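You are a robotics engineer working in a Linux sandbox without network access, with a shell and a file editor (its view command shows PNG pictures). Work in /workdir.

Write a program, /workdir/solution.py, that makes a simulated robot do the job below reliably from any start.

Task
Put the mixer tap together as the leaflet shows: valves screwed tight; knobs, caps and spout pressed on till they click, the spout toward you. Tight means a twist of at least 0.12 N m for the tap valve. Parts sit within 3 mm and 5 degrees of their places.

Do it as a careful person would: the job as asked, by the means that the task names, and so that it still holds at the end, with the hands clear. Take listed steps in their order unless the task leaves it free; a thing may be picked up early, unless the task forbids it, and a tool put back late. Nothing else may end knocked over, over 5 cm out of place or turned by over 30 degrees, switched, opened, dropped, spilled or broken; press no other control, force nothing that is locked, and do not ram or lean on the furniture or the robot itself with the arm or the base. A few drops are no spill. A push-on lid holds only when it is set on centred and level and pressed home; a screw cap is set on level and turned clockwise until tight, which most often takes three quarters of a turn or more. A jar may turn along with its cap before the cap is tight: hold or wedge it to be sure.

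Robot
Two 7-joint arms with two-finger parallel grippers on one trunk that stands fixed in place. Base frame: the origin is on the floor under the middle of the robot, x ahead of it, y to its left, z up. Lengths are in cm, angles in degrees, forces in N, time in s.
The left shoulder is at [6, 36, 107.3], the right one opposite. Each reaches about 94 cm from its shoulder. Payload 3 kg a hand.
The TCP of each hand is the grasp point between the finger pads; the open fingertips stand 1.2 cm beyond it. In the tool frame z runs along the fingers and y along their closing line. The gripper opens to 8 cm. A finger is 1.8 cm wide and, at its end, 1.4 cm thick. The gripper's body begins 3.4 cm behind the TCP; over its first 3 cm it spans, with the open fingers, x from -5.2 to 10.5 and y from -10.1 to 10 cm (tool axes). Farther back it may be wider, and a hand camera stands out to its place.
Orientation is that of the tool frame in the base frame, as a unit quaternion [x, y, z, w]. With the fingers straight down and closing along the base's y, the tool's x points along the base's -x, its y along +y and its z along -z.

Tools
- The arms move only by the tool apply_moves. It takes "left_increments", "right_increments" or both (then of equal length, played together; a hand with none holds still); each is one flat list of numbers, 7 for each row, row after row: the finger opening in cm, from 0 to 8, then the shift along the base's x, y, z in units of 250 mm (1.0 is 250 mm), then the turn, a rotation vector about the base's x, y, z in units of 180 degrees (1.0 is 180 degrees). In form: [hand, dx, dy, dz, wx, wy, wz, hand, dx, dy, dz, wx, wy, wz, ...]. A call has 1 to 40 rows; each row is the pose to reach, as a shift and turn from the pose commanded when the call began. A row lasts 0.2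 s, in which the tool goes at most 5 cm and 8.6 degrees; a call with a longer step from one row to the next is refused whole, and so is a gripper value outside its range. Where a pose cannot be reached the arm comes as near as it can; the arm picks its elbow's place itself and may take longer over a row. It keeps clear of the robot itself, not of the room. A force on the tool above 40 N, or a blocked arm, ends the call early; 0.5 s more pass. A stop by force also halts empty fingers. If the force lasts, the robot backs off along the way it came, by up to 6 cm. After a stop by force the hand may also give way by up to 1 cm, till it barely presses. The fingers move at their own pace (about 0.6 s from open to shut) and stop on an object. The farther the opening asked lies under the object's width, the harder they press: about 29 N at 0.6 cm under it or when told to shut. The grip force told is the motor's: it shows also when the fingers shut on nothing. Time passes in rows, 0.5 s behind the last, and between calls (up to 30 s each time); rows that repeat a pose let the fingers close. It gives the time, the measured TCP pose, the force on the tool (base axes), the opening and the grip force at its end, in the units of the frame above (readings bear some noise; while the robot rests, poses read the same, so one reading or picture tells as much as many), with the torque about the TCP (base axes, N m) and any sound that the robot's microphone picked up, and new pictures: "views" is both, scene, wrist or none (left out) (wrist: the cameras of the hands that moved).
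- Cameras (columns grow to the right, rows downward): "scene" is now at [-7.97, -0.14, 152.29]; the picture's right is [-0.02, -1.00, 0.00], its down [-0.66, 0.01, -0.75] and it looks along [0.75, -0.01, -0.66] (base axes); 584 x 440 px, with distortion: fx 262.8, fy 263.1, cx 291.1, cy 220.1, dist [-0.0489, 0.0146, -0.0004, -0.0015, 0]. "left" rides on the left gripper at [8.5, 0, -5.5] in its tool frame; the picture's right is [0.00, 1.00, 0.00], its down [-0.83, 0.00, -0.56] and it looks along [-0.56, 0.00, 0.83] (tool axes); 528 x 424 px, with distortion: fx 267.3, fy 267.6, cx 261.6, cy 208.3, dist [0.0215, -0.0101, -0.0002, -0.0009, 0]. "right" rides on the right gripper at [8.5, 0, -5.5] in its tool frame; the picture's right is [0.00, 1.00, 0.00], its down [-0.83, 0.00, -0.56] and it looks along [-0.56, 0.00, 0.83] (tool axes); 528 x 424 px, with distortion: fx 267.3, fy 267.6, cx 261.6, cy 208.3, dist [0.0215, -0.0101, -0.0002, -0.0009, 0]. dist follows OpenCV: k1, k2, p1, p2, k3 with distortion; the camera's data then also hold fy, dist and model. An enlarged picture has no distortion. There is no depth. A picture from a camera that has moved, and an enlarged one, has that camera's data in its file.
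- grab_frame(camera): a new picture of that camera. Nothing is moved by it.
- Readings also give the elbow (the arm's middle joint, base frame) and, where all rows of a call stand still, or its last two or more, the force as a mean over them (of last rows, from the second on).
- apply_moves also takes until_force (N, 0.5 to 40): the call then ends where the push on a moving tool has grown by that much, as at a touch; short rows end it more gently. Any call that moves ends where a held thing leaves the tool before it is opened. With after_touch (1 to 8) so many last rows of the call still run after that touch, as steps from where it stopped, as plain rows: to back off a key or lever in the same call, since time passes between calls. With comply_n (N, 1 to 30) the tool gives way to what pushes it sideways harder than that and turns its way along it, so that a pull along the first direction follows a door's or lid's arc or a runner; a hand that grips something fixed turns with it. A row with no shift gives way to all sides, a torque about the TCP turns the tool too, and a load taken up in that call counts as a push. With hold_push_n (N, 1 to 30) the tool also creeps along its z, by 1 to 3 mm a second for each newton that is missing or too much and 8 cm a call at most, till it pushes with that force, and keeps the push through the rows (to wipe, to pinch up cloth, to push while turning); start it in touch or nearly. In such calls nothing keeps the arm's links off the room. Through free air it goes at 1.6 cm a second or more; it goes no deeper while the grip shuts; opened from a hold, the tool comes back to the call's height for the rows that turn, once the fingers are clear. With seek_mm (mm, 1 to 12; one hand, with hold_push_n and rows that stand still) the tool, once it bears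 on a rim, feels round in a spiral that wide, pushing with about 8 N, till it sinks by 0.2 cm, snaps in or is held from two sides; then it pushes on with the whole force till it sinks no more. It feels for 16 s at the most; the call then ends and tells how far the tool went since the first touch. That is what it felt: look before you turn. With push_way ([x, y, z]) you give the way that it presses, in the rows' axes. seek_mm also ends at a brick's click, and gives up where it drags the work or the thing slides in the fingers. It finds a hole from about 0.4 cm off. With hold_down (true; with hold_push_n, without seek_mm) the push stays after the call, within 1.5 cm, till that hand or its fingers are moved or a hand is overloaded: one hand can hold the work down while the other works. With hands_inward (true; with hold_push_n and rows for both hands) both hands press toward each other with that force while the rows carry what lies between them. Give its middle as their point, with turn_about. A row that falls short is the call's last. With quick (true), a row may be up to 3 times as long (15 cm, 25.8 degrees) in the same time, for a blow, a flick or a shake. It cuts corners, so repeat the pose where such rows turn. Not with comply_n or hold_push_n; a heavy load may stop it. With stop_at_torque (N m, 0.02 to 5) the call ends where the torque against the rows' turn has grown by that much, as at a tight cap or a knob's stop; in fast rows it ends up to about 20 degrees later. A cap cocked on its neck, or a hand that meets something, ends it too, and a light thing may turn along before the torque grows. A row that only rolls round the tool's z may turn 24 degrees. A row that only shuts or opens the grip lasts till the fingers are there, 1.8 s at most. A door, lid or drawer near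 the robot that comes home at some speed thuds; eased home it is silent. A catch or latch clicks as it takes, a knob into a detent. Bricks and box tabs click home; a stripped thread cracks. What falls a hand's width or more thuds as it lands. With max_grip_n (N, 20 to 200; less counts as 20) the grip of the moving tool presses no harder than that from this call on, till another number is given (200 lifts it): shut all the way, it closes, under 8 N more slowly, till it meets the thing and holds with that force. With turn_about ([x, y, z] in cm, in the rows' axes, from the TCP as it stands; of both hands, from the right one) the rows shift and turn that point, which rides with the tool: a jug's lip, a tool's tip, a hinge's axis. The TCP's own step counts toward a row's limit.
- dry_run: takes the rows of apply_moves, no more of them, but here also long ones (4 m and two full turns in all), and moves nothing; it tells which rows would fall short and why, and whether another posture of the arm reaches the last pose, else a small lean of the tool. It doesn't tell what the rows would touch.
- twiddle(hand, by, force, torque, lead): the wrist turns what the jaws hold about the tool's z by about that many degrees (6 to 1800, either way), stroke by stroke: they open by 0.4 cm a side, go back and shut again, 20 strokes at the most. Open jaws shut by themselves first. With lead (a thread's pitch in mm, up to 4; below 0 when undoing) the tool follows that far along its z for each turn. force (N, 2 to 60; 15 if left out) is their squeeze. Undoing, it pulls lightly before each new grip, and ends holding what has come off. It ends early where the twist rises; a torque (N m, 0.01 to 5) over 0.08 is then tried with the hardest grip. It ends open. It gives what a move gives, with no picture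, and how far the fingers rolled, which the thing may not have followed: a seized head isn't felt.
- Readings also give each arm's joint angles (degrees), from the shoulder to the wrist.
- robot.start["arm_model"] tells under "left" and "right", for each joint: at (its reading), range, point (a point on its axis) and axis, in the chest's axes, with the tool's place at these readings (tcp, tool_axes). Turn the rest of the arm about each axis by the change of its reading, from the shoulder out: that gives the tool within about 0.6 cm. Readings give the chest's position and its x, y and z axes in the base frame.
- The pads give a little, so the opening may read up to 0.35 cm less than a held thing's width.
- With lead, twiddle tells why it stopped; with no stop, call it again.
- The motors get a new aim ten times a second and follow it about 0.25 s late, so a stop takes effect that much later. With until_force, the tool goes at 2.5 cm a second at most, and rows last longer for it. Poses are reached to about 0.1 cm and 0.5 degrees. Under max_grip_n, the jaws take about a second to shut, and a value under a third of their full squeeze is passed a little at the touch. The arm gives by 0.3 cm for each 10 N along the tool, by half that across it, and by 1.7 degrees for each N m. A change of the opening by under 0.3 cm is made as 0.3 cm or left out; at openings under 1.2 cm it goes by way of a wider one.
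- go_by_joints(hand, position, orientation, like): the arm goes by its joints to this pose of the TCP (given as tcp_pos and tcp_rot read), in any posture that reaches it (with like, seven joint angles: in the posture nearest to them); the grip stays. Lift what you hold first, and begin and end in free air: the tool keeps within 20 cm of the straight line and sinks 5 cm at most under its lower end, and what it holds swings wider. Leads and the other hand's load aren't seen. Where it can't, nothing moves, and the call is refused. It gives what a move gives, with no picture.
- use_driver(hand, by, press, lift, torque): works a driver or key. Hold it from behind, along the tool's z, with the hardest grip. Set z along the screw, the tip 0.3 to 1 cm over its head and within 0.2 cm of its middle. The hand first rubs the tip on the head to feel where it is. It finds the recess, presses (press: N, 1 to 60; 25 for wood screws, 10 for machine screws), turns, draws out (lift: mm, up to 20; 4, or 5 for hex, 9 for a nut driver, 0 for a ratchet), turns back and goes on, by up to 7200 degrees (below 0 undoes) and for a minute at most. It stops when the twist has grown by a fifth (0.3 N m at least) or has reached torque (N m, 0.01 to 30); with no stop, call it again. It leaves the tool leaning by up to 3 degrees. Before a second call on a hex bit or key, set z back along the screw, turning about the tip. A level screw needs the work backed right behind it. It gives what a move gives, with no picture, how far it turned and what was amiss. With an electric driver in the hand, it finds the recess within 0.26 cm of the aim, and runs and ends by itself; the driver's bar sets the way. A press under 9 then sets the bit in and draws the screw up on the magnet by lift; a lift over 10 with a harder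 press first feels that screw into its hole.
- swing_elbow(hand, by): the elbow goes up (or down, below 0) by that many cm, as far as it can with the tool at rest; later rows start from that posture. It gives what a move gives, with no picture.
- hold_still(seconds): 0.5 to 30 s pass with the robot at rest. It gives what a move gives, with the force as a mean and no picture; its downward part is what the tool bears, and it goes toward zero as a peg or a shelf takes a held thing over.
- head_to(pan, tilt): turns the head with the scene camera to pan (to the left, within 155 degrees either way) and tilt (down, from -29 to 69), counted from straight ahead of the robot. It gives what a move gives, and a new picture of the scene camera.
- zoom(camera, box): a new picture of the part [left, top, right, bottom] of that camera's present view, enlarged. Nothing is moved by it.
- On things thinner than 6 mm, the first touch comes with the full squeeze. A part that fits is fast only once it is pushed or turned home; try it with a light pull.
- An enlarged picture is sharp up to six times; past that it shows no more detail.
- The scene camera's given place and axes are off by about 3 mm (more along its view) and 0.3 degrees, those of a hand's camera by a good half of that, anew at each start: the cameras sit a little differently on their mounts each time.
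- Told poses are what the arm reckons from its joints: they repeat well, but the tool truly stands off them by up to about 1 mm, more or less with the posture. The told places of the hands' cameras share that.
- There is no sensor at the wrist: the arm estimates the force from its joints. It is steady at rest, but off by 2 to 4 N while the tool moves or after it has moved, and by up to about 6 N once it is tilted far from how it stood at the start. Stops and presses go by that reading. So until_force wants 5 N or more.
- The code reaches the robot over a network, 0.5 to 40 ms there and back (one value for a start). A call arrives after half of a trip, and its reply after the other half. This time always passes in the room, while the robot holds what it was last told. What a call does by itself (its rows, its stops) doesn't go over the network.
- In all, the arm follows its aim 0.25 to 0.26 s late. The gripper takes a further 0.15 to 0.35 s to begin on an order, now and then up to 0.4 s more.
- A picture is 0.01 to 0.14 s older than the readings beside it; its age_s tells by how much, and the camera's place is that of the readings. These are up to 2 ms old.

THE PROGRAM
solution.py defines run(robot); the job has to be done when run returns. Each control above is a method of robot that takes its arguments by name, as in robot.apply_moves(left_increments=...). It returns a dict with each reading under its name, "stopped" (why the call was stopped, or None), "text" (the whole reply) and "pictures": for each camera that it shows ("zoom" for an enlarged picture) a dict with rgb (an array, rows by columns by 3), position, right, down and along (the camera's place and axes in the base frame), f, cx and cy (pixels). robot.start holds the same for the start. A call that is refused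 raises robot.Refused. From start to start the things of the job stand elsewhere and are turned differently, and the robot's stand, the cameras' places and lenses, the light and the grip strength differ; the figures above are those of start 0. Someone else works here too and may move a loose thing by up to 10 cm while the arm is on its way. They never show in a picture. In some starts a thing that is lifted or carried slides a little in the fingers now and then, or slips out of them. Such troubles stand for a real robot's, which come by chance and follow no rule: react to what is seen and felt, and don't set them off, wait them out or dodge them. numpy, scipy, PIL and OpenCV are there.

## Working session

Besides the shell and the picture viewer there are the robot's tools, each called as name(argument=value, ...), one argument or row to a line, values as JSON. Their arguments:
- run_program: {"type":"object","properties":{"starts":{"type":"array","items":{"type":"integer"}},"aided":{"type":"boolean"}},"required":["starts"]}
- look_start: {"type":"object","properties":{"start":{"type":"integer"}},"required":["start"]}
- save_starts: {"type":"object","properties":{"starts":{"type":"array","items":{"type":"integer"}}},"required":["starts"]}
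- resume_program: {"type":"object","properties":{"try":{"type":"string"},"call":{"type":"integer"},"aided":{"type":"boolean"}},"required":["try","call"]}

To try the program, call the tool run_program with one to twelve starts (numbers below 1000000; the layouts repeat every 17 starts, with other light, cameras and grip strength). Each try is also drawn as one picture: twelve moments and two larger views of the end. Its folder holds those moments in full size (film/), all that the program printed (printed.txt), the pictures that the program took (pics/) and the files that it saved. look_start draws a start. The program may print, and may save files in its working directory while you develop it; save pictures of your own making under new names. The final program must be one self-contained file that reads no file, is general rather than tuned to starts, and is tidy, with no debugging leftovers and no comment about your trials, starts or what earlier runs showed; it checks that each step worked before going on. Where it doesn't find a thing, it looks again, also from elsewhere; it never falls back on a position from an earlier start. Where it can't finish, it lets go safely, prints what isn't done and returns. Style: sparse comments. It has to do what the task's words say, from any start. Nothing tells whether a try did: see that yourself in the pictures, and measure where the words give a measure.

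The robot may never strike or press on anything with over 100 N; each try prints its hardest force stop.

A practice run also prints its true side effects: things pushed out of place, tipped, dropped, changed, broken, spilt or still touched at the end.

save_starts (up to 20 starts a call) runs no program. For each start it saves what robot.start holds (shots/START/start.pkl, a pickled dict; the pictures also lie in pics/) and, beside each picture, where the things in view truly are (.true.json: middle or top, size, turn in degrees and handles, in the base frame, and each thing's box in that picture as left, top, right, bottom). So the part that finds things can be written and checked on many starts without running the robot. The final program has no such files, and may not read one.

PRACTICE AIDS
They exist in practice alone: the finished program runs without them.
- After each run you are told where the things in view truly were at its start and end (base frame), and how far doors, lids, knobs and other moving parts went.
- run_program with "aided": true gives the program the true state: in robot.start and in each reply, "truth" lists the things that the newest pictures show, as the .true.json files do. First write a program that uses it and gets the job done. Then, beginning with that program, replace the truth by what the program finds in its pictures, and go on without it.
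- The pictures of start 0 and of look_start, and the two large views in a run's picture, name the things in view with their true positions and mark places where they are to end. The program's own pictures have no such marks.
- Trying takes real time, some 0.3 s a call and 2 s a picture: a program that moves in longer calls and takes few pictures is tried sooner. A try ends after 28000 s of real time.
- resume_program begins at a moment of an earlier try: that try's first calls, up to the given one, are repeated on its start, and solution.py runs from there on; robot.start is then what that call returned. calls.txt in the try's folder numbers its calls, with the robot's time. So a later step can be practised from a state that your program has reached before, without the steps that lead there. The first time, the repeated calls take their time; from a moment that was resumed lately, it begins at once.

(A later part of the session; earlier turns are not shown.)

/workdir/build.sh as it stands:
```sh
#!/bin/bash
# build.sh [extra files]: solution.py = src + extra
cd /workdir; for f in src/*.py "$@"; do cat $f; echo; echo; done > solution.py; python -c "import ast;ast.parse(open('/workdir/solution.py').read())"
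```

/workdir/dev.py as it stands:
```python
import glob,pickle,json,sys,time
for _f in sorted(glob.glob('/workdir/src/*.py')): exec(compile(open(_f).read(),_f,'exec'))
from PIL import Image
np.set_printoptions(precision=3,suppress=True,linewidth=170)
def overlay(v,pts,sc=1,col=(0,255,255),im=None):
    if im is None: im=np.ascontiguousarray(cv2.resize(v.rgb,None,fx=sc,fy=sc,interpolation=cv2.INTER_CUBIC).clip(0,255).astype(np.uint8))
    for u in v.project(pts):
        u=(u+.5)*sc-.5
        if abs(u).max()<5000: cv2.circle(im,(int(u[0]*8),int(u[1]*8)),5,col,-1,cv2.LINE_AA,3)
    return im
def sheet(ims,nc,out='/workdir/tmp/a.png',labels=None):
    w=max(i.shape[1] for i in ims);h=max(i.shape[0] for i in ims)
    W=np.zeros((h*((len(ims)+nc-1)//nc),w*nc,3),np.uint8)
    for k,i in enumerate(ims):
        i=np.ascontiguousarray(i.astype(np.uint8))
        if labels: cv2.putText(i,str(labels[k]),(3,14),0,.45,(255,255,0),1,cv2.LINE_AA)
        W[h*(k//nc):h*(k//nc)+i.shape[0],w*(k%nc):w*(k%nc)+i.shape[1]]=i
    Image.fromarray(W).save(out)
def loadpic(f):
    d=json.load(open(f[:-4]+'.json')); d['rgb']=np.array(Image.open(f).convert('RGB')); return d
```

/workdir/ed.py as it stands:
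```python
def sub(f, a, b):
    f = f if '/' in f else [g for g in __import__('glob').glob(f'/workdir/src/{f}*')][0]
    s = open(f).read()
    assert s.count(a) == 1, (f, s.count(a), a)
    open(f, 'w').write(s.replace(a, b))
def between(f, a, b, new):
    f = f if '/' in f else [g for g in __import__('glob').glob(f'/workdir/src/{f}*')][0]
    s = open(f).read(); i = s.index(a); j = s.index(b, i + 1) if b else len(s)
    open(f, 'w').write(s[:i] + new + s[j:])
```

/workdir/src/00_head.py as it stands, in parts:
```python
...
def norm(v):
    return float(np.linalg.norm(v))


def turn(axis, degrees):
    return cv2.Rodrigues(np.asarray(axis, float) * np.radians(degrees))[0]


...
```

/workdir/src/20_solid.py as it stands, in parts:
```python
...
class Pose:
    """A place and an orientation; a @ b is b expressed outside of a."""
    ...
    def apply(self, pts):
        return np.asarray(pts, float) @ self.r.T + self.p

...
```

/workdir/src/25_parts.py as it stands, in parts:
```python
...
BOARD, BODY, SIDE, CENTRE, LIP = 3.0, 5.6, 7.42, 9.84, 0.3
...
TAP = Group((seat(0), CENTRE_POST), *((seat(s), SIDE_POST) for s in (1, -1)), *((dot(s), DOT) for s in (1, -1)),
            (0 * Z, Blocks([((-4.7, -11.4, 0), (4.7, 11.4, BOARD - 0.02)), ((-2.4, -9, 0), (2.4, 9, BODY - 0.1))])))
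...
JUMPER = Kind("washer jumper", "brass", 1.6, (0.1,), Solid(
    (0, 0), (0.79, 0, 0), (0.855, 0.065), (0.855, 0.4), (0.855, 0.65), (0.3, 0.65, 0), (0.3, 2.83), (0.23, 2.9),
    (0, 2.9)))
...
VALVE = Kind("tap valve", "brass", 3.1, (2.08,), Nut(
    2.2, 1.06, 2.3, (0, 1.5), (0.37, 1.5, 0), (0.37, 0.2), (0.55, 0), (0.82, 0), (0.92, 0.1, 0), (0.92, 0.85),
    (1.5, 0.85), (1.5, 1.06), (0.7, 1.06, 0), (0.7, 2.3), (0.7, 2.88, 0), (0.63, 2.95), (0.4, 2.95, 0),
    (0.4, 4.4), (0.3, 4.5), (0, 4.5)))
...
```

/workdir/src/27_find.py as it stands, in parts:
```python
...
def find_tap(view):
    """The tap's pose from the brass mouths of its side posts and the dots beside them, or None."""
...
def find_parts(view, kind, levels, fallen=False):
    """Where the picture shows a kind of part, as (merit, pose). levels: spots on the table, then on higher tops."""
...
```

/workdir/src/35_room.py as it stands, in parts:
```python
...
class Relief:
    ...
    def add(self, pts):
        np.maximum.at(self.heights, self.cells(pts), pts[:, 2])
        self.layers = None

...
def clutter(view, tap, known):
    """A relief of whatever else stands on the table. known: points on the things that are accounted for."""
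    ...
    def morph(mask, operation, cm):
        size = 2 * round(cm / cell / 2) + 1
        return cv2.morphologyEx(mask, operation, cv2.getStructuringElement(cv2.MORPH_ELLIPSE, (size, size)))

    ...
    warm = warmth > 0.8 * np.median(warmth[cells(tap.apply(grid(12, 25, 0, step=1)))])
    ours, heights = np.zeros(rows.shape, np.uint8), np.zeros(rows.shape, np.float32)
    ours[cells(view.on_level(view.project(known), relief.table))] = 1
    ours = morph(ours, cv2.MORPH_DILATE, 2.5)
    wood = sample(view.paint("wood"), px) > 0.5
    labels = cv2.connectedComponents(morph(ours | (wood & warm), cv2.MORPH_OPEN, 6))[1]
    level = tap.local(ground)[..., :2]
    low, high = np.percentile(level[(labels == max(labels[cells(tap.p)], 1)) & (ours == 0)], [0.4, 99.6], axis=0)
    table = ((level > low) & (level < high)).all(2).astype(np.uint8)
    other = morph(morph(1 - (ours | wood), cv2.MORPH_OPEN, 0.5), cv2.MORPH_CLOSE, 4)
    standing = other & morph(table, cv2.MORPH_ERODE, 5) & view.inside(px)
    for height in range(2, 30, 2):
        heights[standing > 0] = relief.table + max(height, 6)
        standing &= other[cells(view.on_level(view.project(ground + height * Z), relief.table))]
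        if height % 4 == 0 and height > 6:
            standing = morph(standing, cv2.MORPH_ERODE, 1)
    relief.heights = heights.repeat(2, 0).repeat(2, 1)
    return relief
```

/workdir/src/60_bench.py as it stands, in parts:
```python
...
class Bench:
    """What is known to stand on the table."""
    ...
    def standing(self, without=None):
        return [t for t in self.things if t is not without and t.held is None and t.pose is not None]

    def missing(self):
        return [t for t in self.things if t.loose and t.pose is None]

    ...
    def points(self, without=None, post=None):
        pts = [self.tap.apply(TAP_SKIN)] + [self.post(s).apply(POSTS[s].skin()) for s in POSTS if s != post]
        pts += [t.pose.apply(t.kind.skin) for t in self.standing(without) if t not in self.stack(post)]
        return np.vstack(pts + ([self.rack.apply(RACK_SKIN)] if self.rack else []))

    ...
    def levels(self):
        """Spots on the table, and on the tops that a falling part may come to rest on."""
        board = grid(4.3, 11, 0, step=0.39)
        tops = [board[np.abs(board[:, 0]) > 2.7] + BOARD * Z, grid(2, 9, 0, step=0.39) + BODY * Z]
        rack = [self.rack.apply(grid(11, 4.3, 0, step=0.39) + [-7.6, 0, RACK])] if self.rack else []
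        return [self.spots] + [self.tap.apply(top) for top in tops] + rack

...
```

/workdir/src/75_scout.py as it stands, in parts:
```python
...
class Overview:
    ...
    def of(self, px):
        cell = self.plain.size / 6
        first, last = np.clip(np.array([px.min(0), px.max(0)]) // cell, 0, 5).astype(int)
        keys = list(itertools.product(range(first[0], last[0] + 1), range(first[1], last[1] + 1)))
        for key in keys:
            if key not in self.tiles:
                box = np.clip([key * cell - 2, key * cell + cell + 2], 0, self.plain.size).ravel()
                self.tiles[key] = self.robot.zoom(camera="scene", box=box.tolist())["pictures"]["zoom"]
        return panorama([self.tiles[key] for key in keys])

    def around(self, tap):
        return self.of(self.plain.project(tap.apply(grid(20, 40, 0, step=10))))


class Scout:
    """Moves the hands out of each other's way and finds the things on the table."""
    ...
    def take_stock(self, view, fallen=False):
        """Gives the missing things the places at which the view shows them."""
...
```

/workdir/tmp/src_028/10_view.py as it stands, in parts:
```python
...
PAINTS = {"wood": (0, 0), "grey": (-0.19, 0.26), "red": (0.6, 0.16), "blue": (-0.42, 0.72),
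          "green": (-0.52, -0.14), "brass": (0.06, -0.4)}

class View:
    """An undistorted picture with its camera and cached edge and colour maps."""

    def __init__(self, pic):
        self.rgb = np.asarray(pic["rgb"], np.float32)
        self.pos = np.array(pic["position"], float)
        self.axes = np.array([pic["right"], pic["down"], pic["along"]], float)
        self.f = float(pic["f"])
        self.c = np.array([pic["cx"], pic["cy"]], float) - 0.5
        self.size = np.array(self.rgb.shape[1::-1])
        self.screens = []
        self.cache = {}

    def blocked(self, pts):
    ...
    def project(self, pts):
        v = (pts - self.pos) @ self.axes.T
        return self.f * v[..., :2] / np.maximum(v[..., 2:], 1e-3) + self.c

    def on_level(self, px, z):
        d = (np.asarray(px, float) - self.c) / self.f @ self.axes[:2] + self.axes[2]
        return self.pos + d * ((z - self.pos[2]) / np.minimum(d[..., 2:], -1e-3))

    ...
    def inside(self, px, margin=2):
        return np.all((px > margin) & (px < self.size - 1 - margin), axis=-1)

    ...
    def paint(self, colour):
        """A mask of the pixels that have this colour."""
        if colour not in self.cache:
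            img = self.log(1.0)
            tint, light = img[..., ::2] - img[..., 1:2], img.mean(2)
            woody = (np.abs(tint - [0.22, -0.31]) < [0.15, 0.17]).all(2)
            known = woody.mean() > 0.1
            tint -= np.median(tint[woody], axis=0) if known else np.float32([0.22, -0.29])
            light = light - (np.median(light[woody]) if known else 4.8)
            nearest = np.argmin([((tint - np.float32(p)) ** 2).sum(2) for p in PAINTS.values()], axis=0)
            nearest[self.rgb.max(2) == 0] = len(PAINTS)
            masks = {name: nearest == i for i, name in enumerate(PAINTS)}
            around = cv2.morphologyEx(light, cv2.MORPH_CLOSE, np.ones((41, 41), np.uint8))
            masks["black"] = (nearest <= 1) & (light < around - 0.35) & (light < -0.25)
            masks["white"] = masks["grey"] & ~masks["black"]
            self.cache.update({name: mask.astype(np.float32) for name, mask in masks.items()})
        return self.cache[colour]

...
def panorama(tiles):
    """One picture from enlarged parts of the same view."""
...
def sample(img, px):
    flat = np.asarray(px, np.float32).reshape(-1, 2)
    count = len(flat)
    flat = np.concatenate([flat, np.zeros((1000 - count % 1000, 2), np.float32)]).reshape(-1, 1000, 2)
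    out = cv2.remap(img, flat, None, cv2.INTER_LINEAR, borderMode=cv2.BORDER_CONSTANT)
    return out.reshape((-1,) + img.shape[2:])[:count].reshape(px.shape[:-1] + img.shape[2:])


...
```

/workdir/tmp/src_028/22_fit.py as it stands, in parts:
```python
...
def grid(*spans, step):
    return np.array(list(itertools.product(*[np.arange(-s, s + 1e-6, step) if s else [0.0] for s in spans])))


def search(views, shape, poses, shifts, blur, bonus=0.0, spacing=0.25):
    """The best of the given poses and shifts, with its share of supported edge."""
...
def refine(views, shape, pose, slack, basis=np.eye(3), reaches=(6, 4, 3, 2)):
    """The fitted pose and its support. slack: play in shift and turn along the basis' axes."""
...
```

```bash
cd /workdir && python - <<'E'
from ed import *
sub('10','''        self.screens = []
        self.cache = {}
''','''        self.screens, self.cache = [], {}
        self.ground = None
''')
sub('10','''            woody = (np.abs(tint - [0.22, -0.31]) < [0.15, 0.17]).all(2)
            known = woody.mean() > 0.1
''','''            woody = (np.abs(tint - [0.22, -0.31]) < [0.15, 0.17]).all(2)
            known = woody.mean() > 0.1
            if self.ground is not None:
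                px = self.project(self.ground)
                woody, known = tuple(px[self.inside(px)].astype(int).T[::-1]), True
''')
sub('10','"""An undistorted picture with its camera and cached edge and colour maps."""','"""An undistorted picture with its camera. ground: points that are mostly bare table, if such are known."""')
sub('75','''                self.tiles[key] = self.robot.zoom(camera="scene", box=box.tolist())["pictures"]["zoom"]
''','''                tile = self.robot.zoom(camera="scene", box=box.tolist())["pictures"]["zoom"]
                left, top, right, bottom = box.astype(int)
                exposure = tile["rgb"].mean() / self.plain.rgb[top:bottom, left:right].mean()
                self.tiles[key] = dict(tile, rgb=np.minimum(tile["rgb"] / exposure, 255).astype(np.uint8))
''')
sub('75','''        return self.of(self.plain.project(tap.apply(grid(20, 40, 0, step=10))))
''','''        view = self.of(self.plain.project(tap.apply(grid(20, 40, 0, step=10))))
        view.ground = tap.apply(grid(16, 30, 0, step=0.5))
        return view
''')
E
cat > t22.py <<'E'
from dev import *
import re,os
def note(*a,**k): pass
def overview(d):
    sc=sorted(glob.glob(d+'pics/*_scene.png')); n0=int(os.path.basename(sc[1])[:3]); P=loadpic(sc[1]); tiles=[]
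    for f in sorted(glob.glob(d+'pics/*_zoom.png')):
        n=int(os.path.basename(f)[:3]); j=json.load(open(f[:-4]+'.json'))
        if n>n0 and j['position'][2]>145 and n<n0+25: tiles.append(loadpic(f))
    return P,tiles
seen=set(); want=[int(a) for a in sys.argv[1:]]; ims=[]
for d in sorted(glob.glob('runs/0[23]*/'))[::-1]:
    s=int(d.split('start')[1][:-1])
    if s in seen or s not in want or not os.path.exists(d+'notes.txt'): continue
    m=re.search(r'tap [\d.]+ \[(.*?)\] \[(.*?)\] (\S+)',open(d+'notes.txt').read())
    if not m or len(glob.glob(d+'pics/*_scene.png'))<2: continue
    seen.add(s)
    tap=Pose([float(x) for x in m.group(2).split()],turn(Z,float(m.group(3)))); rough=Pose([float(x) for x in m.group(1).split()],tap.r)
    P,tiles=overview(d); plain=View(P); res=[]
    for new in (0,1):
        T=[]
        for t in tiles:
            if new:
                h,w=t['rgb'].shape[:2]; q=(np.array([[0,0],[w,h]])-[t['cx'],t['cy']])/t['f']; r2=(q.mean(0)**2).sum(); q=q*(1-.0489*r2+.0146*r2**2)*plain.f+plain.c
                l,tp,r,b=np.clip(q,0,plain.size).ravel().astype(int)
                t=dict(t,rgb=np.minimum(t['rgb']/(t['rgb'].mean()/plain.rgb[tp:b,l:r].mean()),255).astype(np.uint8))
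            T.append(t)
        view=panorama(T)
        if new: view.ground=rough.apply(grid(16,30,0,step=.5))
        sn=Pose(view.on_level(view.project(rough.apply(SIDE*Z)),tap.p[2]+SIDE)-SIDE*Z,tap.r)
        view.pos=view.pos+tap.p-refine([view],TAP,sn,[3,3,0,0,0,3],reaches=(4,3,2))[1].p
        sc=Scout.__new__(Scout); sc.bench=b=Bench(tap); sc.take_stock(view)
        res.append(b)
        print(s,'new' if new else 'old','missing',[t.kind.name for t in b.missing()],flush=True)
    for a in res[1].standing():
        if not any(o.kind is a.kind and norm(o.middle-a.middle)<1.5 for o in res[0].standing()): print('   only new',a.kind.name,a.middle)
    for a in res[0].standing():
        if not any(o.kind is a.kind and norm(o.middle-a.middle)<1.5 for o in res[1].standing()): print('   only old',a.kind.name,a.middle)
    c=clutter(view,tap,res[1].points())
    small=View(dict(rgb=cv2.resize(view.rgb,None,fx=.35,fy=.35,interpolation=cv2.INTER_AREA),position=view.pos,right=view.axes[0],down=view.axes[1],along=view.axes[2],f=view.f*.35,cx=view.c[0]*.35,cy=view.c[1]*.35))
    im=overlay(small,np.array([[x+5,y-85,tap.p[2]] for y,x in np.argwhere(c.heights[::8,::8]>0)]).reshape(-1,3))
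    Image.fromarray(im).save(f'tmp/cl{s}.png')
E
(timeout 560 python t22.py 9 5 4 3 26 1 6 27 16 15 13 7 > tmp/o1.txt 2>&1 &) ; timeout 560 python t22.py 21 14 12 11 10 23 22 8 0 20 19 17 > tmp/o2.txt 2>&1; sleep 5; cat tmp/o1.txt tmp/o2.txt
```

```text
9 old missing ['spout ring', 'tap valve', 'valve shroud', 'tap knob']
9 new missing []
   only new spout ring [ 82.151 -36.595  76.362]
   only new tap valve [68.873  1.124 75.015]
   only new valve shroud [75.367 15.787 76.061]
   only new tap knob [86.228 -4.131 75.513]
5 old missing ['tap knob']
5 new missing ['tap knob']
4 old missing []
4 new missing []
3 old missing []
3 new missing []
26 old missing []
26 new missing []
1 old missing ['spout ring']
1 new missing ['tap valve']
   only new spout ring [48.748 -7.621 76.469]
   only old tap valve [57.771 34.593 75.122]
6 old missing []
6 new missing ['tap valve']
   only old tap valve [62.317  7.553 75.027]
27 old missing []
27 new missing []
16 old missing []
16 new missing []
15 old missing []
15 new missing []
13 old missing []
13 new missing []
7 old missing ['washer jumper']
7 new missing ['washer jumper']
21 old missing []
21 new missing []
14 old missing ['tap valve']
14 new missing ['tap valve']
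12 old missing []
12 new missing []
11 old missing ['valve shroud', 'blue index cap']
11 new missing ['valve shroud', 'blue index cap']
10 old missing []
10 new missing ['tap valve']
   only old tap valve [83.311 28.743 75.145]
23 old missing []
23 new missing []
22 old missing ['tap knob']
22 new missing ['tap valve', 'tap knob']
   only old tap valve [66.005 -2.057 75.094]
8 old missing []
8 new missing []
0 old missing []
0 new missing []
20 old missing []
20 new missing []
19 old missing []
19 new missing []
17 old missing []
17 new missing []
```

```bash
cd /workdir && cat > t23.py <<'E'
from dev import *
import re,os
def note(*a,**k): pass
exec(open('t22.py').read().split("seen=set()")[0].split("def note(*a,**k): pass")[1])
seen=set(); want=[int(a) for a in sys.argv[1:]]
for d in sorted(glob.glob('runs/0[23]*/'))[::-1]:
    s=int(d.split('start')[1][:-1])
    if s in seen or s not in want or not os.path.exists(d+'notes.txt'): continue
    m=re.search(r'tap [\d.]+ \[(.*?)\] \[(.*?)\] (\S+)',open(d+'notes.txt').read())
    if not m or len(glob.glob(d+'pics/*_scene.png'))<2: continue
    seen.add(s)
    tap=Pose([float(x) for x in m.group(2).split()],turn(Z,float(m.group(3)))); rough=Pose([float(x) for x in m.group(1).split()],tap.r)
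    P,tiles=overview(d); plain=View(P); T=[]
    for t in tiles:
        h,w=t['rgb'].shape[:2]; q=(np.array([[0,0],[w,h]])-[t['cx'],t['cy']])/t['f']; r2=(q.mean(0)**2).sum(); q=q*(1-.0489*r2+.0146*r2**2)*plain.f+plain.c
        l,tp,r,b=np.clip(q,0,plain.size).ravel().astype(int)
        T.append(dict(t,rgb=np.minimum(t['rgb']/(t['rgb'].mean()/plain.rgb[tp:b,l:r].mean()),255).astype(np.uint8)))
    view=panorama(T); view.ground=rough.apply(grid(16,30,0,step=.5))
    sn=Pose(view.on_level(view.project(rough.apply(SIDE*Z)),tap.p[2]+SIDE)-SIDE*Z,tap.r)
    view.pos=view.pos+tap.p-refine([view],TAP,sn,[3,3,0,0,0,3],reaches=(4,3,2))[1].p
    view.screens=[(tap,TAP)]; b=Bench(tap); line=f'{s}'
    for proto in ((.06,-.4),(.03,-.3),(.0,-.24)):
        PAINTS['brass']=proto
        for k in list(PAINTS)+['black','white']: view.cache.pop(k,None)
        line+=' | '+' '.join(str([round(float(m),2) for m,p in find_parts(view,k,b.levels())[:3]]) for k in (VALVE,JUMPER))
    print(line,flush=True)
E
(timeout 560 python t23.py 9 5 4 3 26 1 6 27 16 15 13 7 > tmp/o1.txt 2>&1 &) ; timeout 560 python t23.py 21 14 12 11 10 23 22 8 0 20 19 17 > tmp/o2.txt 2>&1; sleep 15; cat tmp/o1.txt tmp/o2.txt
```

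```text
9 | [0.51, 0.42] [0.59, 0.54] | [0.53, 0.41] [0.63, 0.59] | [0.53, 0.41] [0.64, 0.61]
5 | [0.56, 0.25] [0.53, 0.51] | [0.59, 0.28] [0.58, 0.56] | [0.59, 0.32] [0.61, 0.6]
4 | [0.4, 0.37] [0.53, 0.47] | [0.42, 0.41] [0.58, 0.49] | [0.44, 0.43] [0.6, 0.53]
3 | [0.64, 0.44] [0.67, 0.61] | [0.65, 0.47] [0.71, 0.65] | [0.65, 0.48] [0.72, 0.68]
26 | [0.54, 0.43] [0.6, 0.59, 0.13] | [0.55, 0.43] [0.64, 0.63, 0.13] | [0.56, 0.42] [0.65, 0.64]
1 | [0.45, 0.21, 0.19] [0.6, 0.55] | [0.47, 0.3, 0.13] [0.62, 0.59] | [0.48, 0.32, 0.14] [0.64, 0.61]
6 | [0.44] [0.58, 0.57] | [0.47] [0.61, 0.61] | [0.47, 0.28] [0.62, 0.62]
27 | [0.36, 0.29] [0.57, 0.53] | [0.36, 0.36] [0.62, 0.61] | [0.38, 0.37] [0.64, 0.63]
16 | [0.38, 0.36, 0.23] [0.56, 0.45] | [0.41, 0.39, 0.22] [0.59, 0.48] | [0.42, 0.4, 0.23] [0.62, 0.52]
15 | [0.58, 0.54] [0.63, 0.51] | [0.59, 0.56] [0.66, 0.57] | [0.6, 0.57] [0.67, 0.59]
13 | [0.6, 0.48] [0.69, 0.61] | [0.6, 0.5, 0.19] [0.7, 0.65] | [0.61, 0.52, 0.19] [0.71, 0.67]
7 | [0.46, 0.38] [0.55] | [0.52, 0.42] [0.59] | [0.54, 0.43] [0.61]
21 | [0.41, 0.34, 0.13] [0.51, 0.29] | [0.43, 0.4] [0.54, 0.32] | [0.44, 0.44, 0.11] [0.56, 0.35]
14 | [0.47] [0.64, 0.63] | [0.51] [0.67, 0.67] | [0.53] [0.68, 0.67]
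12 | [0.45, 0.41, 0.21] [0.59, 0.5] | [0.48, 0.44, 0.21] [0.61, 0.53] | [0.48, 0.44, 0.19] [0.62, 0.56]
11 | [0.52, 0.4] [0.65, 0.64] | [0.52, 0.43] [0.67, 0.66] | [0.54, 0.46, 0.1] [0.69, 0.67]
10 | [0.35, 0.22] [0.6, 0.56] | [0.38, 0.23] [0.63, 0.61] | [0.4, 0.26] [0.64, 0.63]
23 | [0.55, 0.33, 0.2] [0.6, 0.52] | [0.57, 0.38, 0.21] [0.62, 0.59] | [0.57, 0.39, 0.23] [0.63, 0.61]
22 | [0.51, 0.21] [0.58, 0.53] | [0.54, 0.27] [0.62, 0.57] | [0.56, 0.31] [0.62, 0.6]
8 | [0.54, 0.41] [0.67, 0.56] | [0.56, 0.46] [0.69, 0.58] | [0.57, 0.46] [0.7, 0.6]
0 | [0.54, 0.48] [0.6, 0.49] | [0.54, 0.5] [0.64, 0.54] | [0.55, 0.5] [0.66, 0.56]
20 | [0.65, 0.42] [0.63, 0.61] | [0.65, 0.45] [0.66, 0.64] | [0.65, 0.46] [0.69, 0.67]
19 | [0.51, 0.44, 0.22] [0.59, 0.55] | [0.53, 0.48, 0.23] [0.63, 0.62] | [0.53, 0.49, 0.23] [0.64, 0.64]
17 | [0.54, 0.46] [0.58, 0.5] | [0.55, 0.49] [0.61, 0.53] | [0.55, 0.49] [0.63, 0.56]
```

```bash
cd /workdir && cat > t24.py <<'E'
from dev import *
import os
ims=[]
for d in ['038_start9','038_start1','036_start6','036_start27','035_start14','035_start11','038_start5','038_start3']:
    fs=[f for f in sorted(glob.glob(f'runs/{d}/pics/*_zoom.png')) if 100<json.load(open(f[:-4]+'.json'))['position'][2]<140 and json.load(open(f[:-4]+'.json'))['f']<800]
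    for f in (fs[0],fs[min(5,len(fs)-1)]):
        v=View(loadpic(f)); im=v.rgb.copy()
        for proto,col in (((0,-.24),(255,0,255)),((.03,-.3),(0,0,255)),((.06,-.4),(0,255,255))):
            PAINTS['brass']=proto; v.cache={}; im[v.paint('brass')>0]=col
        ims.append(cv2.resize(im,None,fx=.7,fy=.7,interpolation=cv2.INTER_AREA))
sheet(ims,4)
E
python t24.py
```

```text
(no output)
```

View /workdir/tmp/a.png

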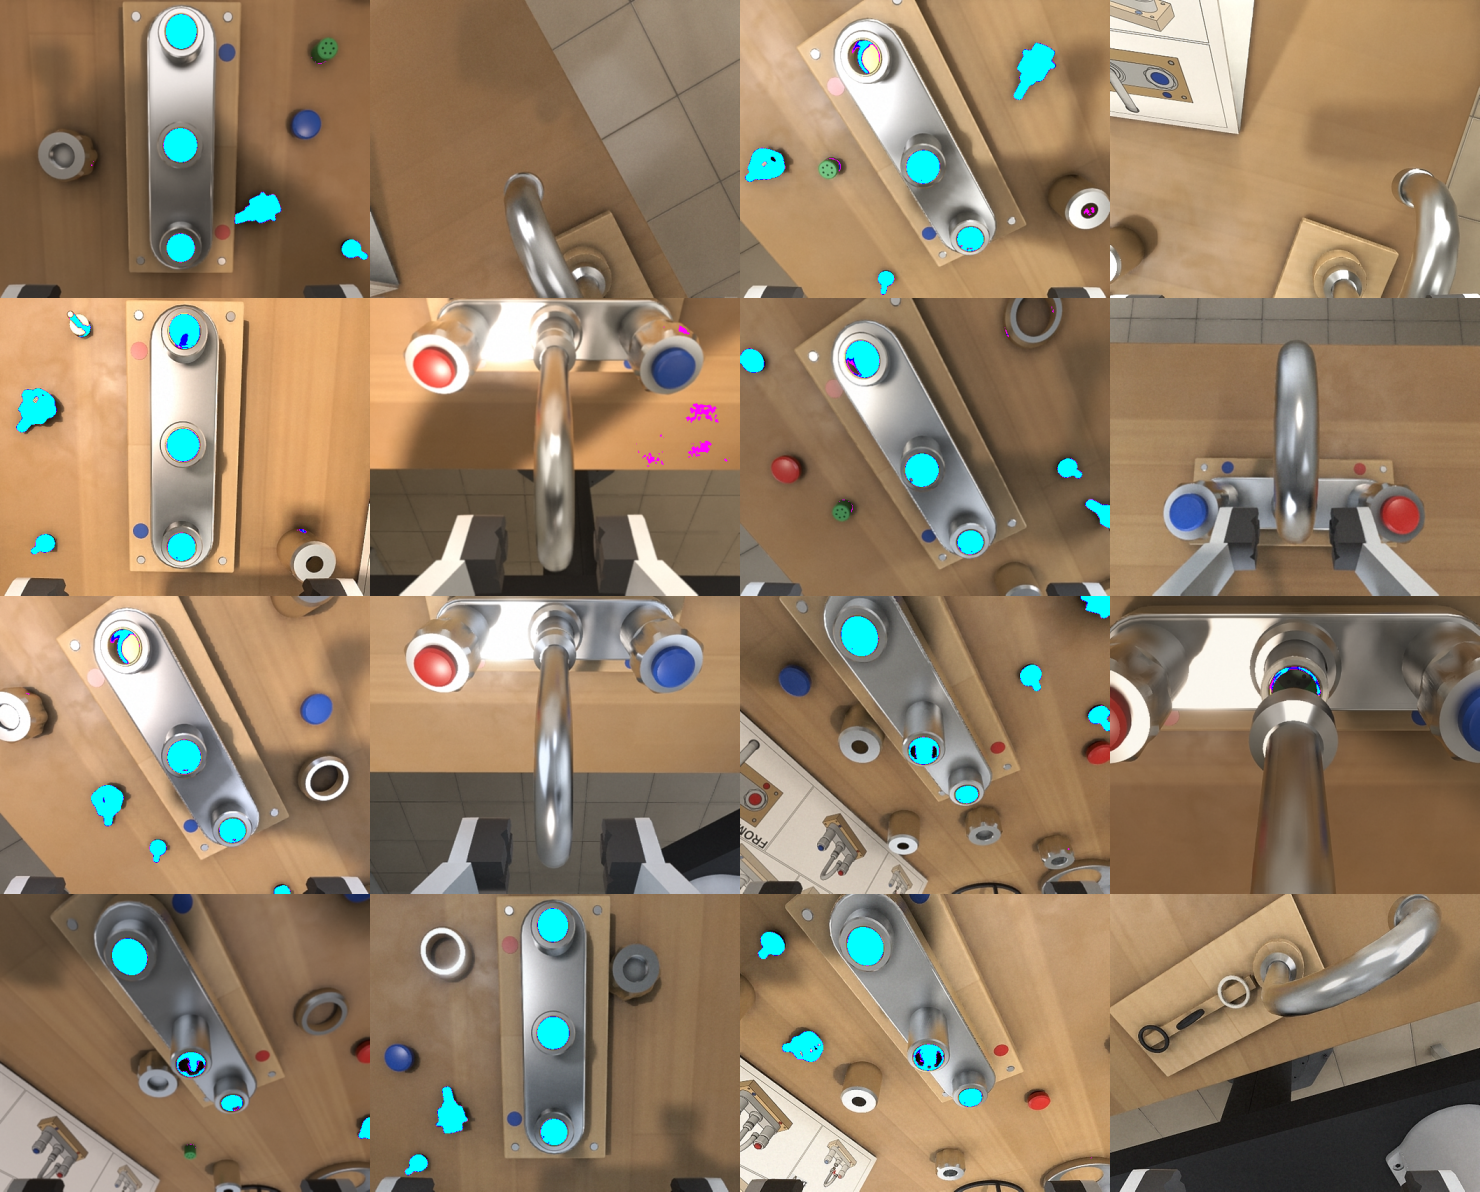

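```bash
cd /workdir && python - <<'E'
from ed import *
sub('10','"brass": (0.06, -0.4)','"brass": (0.03, -0.3)')
s=open('t22.py').read().replace('for new in (0,1):','for new in (1,):').replace("        view=panorama(T)\n","        t0=find_tap(panorama(T[:4])); print(s,'tap',t0 and (t0.p-rough.p).round(1),flush=True)\n        view=panorama(T)\n")
i=s.index('    for a in res[1]'); j=s.index('    c=clutter')
s=s[:i]+s[j:].replace('res[1]','res[0]')
open('t22.py','w').write(s)
E
(timeout 560 python t22.py 9 5 4 3 26 1 6 27 16 15 13 7 > tmp/o1.txt 2>&1 &) ; timeout 560 python t22.py 21 14 12 11 10 23 22 8 0 20 19 17 > tmp/o2.txt 2>&1; sleep 25; cat tmp/o1.txt tmp/o2.txt | paste - -; python - <<'E'
from dev import *
ims=[];L=[]
for s in (9,5,4,3,26,1,6,27,16,15,13,7,21,14,12,11,10,23,22,8,0,20,19,17):
    a=np.array(Image.open(f'tmp/cl{s}.png'))[:260,:480]; ims.append(a); L.append(s)
sheet(ims,4,labels=L)
E
```

```text
9 tap [ 0. -0. -0.]	9 new missing []
5 tap [ 0.  0. -0.]	5 new missing ['tap knob']
4 tap [ 0.  0. -0.]	4 new missing []
3 tap [-0. -0.  0.]	3 new missing []
26 tap [-0. -0.  0.]	26 new missing []
1 tap [ 0.  0. -0.]	1 new missing []
6 tap [-1.1 -0.   0.7]	6 new missing ['tap valve']
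27 tap [ 0.  0. -0.]	27 new missing []
16 tap [ 0.  0. -0.]	16 new missing []
15 tap [ 0.  0. -0.]	15 new missing []
13 tap [-0.1 -0.   0.2]	13 new missing []
7 tap [ 0.  0. -0.]	7 new missing ['washer jumper']
21 tap [0. 0. 0.]	21 new missing []
14 tap [-0. -0.  0.]	14 new missing ['tap valve']
12 tap [-0. -0.  0.]	12 new missing []
11 tap [-0. -0.  0.]	11 new missing ['valve shroud', 'blue index cap']
10 tap [ 0.  0. -0.]	10 new missing []
23 tap [-0.1 -0.   0.1]	23 new missing []
22 tap [ 0.1  0.  -0.2]	22 new missing ['tap knob']
8 tap [-0. -0.  0.]	8 new missing []
0 tap [ 0.  0. -0.]	0 new missing []
20 tap [-0.1  0.   0.1]	20 new missing []
19 tap [ 0.  0. -0.]	19 new missing []
17 tap [ 0.  0. -0.]	17 new missing []
```

View /workdir/tmp/a.png

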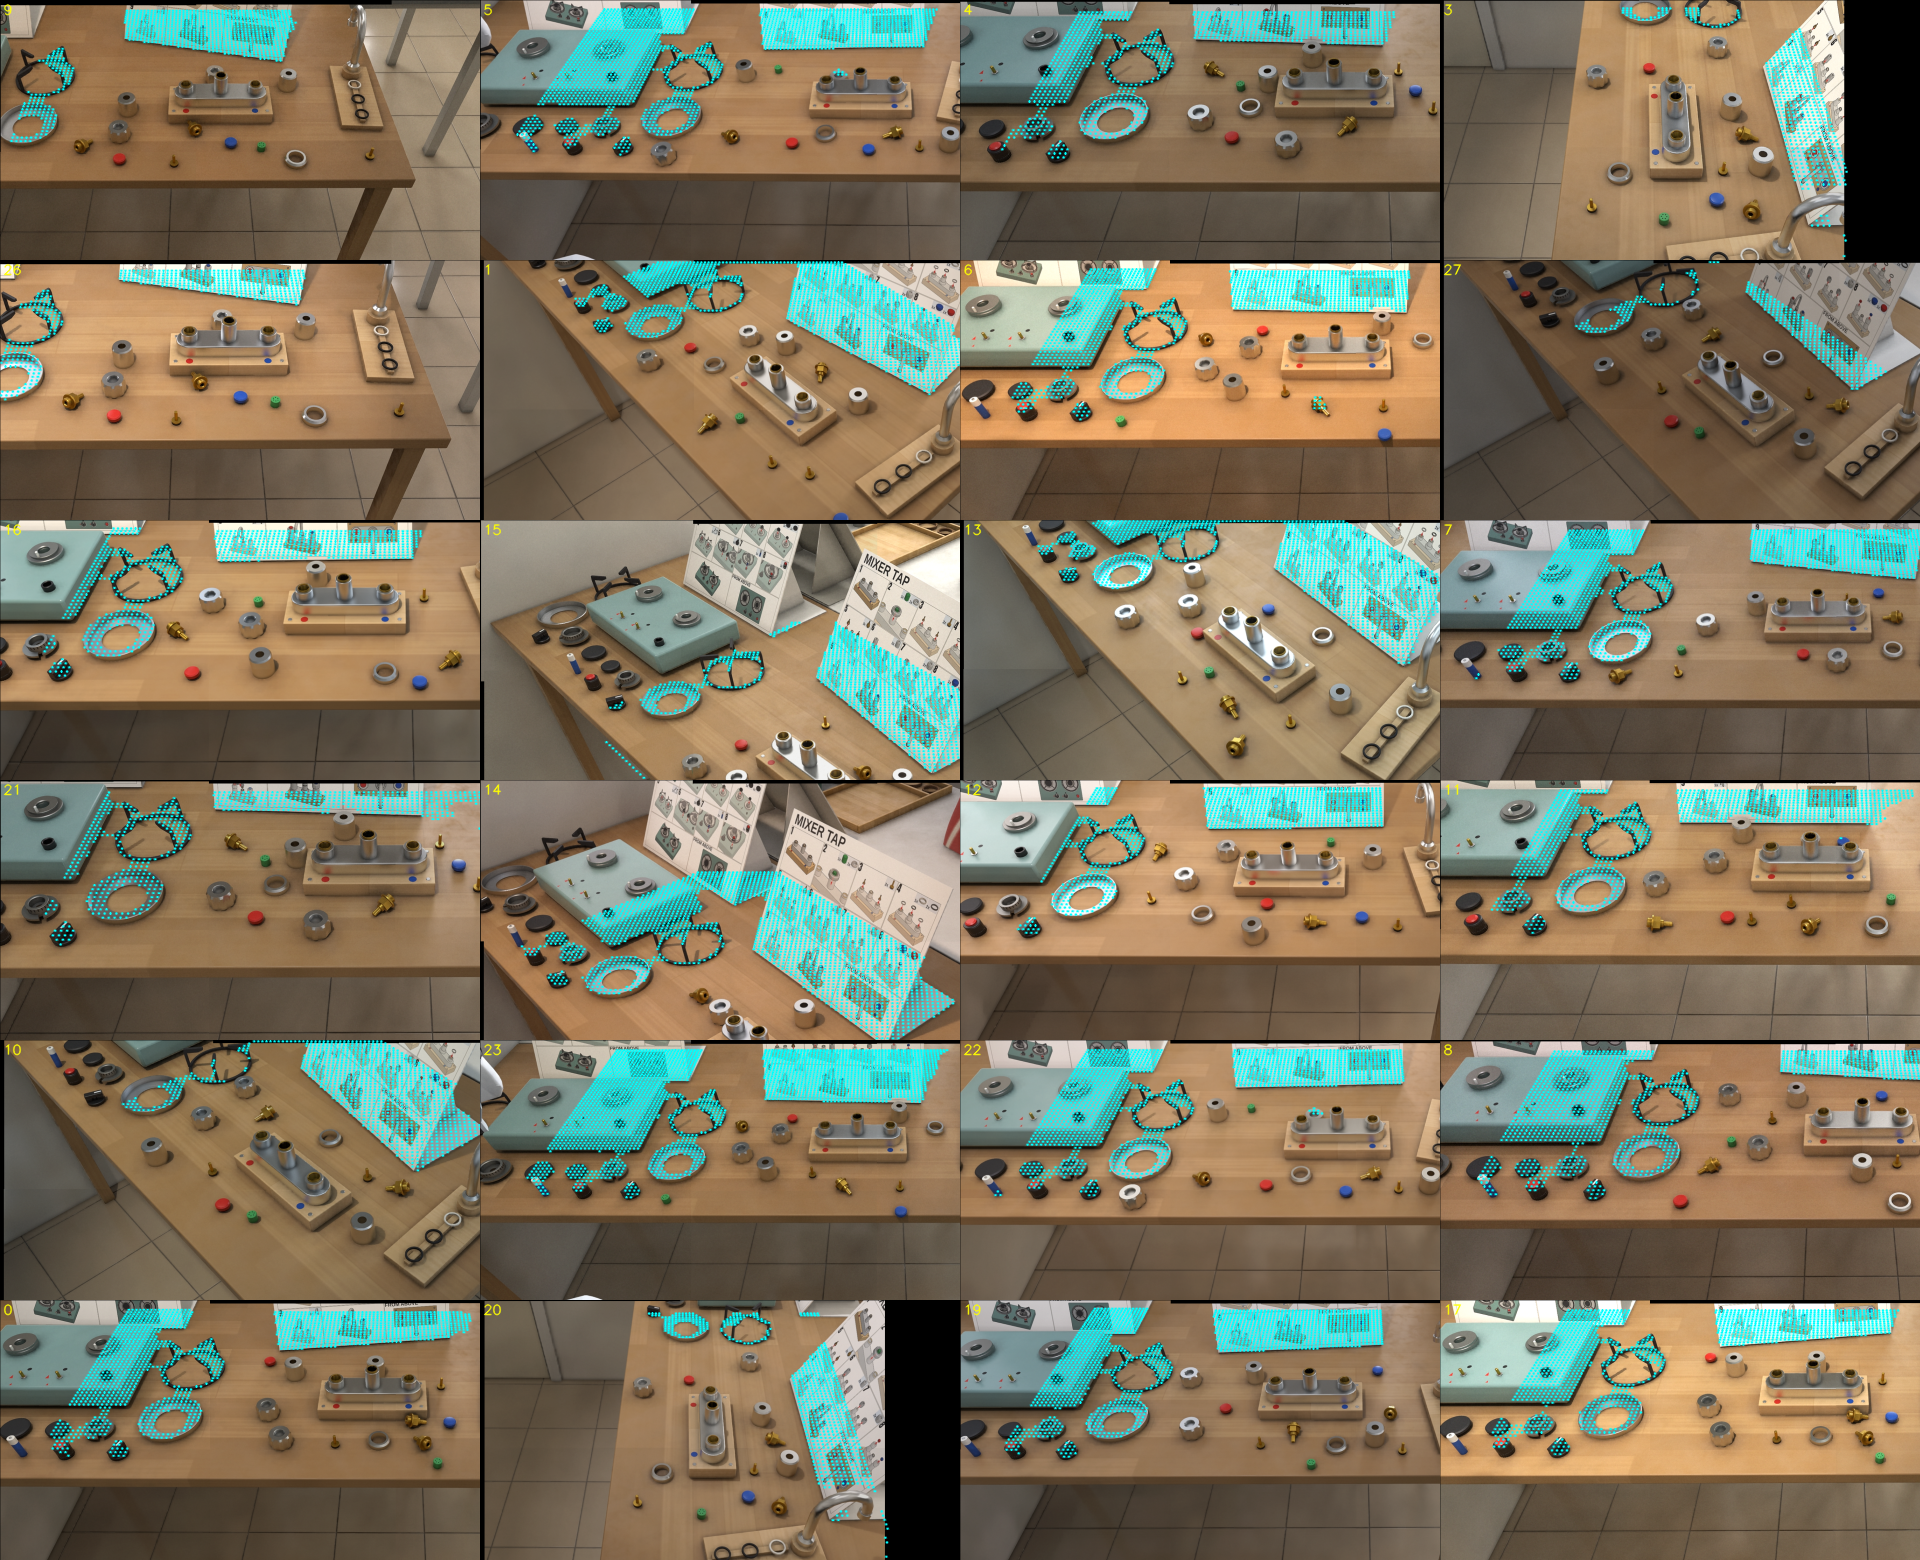

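```bash
cd /workdir && python - <<'E'
from ed import *
sub('35','''    table = ((level > low) & (level < high)).all(2).astype(np.uint8)
''','''    table = ((level > low + [2, 0]) & (level < high)).all(2).astype(np.uint8)
    shown = morph((sample(view.rgb, px).max(2) > 0).astype(np.uint8), cv2.MORPH_ERODE, 1.5)
''')
sub('35','morph(table, cv2.MORPH_ERODE, 5) & view.inside(px)','morph(table, cv2.MORPH_ERODE, 5) & shown')
E
(timeout 200 python t22.py 3 15 > tmp/o1.txt 2>&1 &) ; timeout 200 python t22.py 20 9; sleep 8; python - <<'E'
from dev import *
L=(3,15,20,9)
sheet([np.array(Image.open(f'tmp/cl{s}.png'))[:400,:640] for s in L],2,labels=L)
E
./build.sh
```

```text
9 tap [ 0. -0. -0.]
9 new missing []
20 tap [-0.1  0.   0.1]
20 new missing []
```

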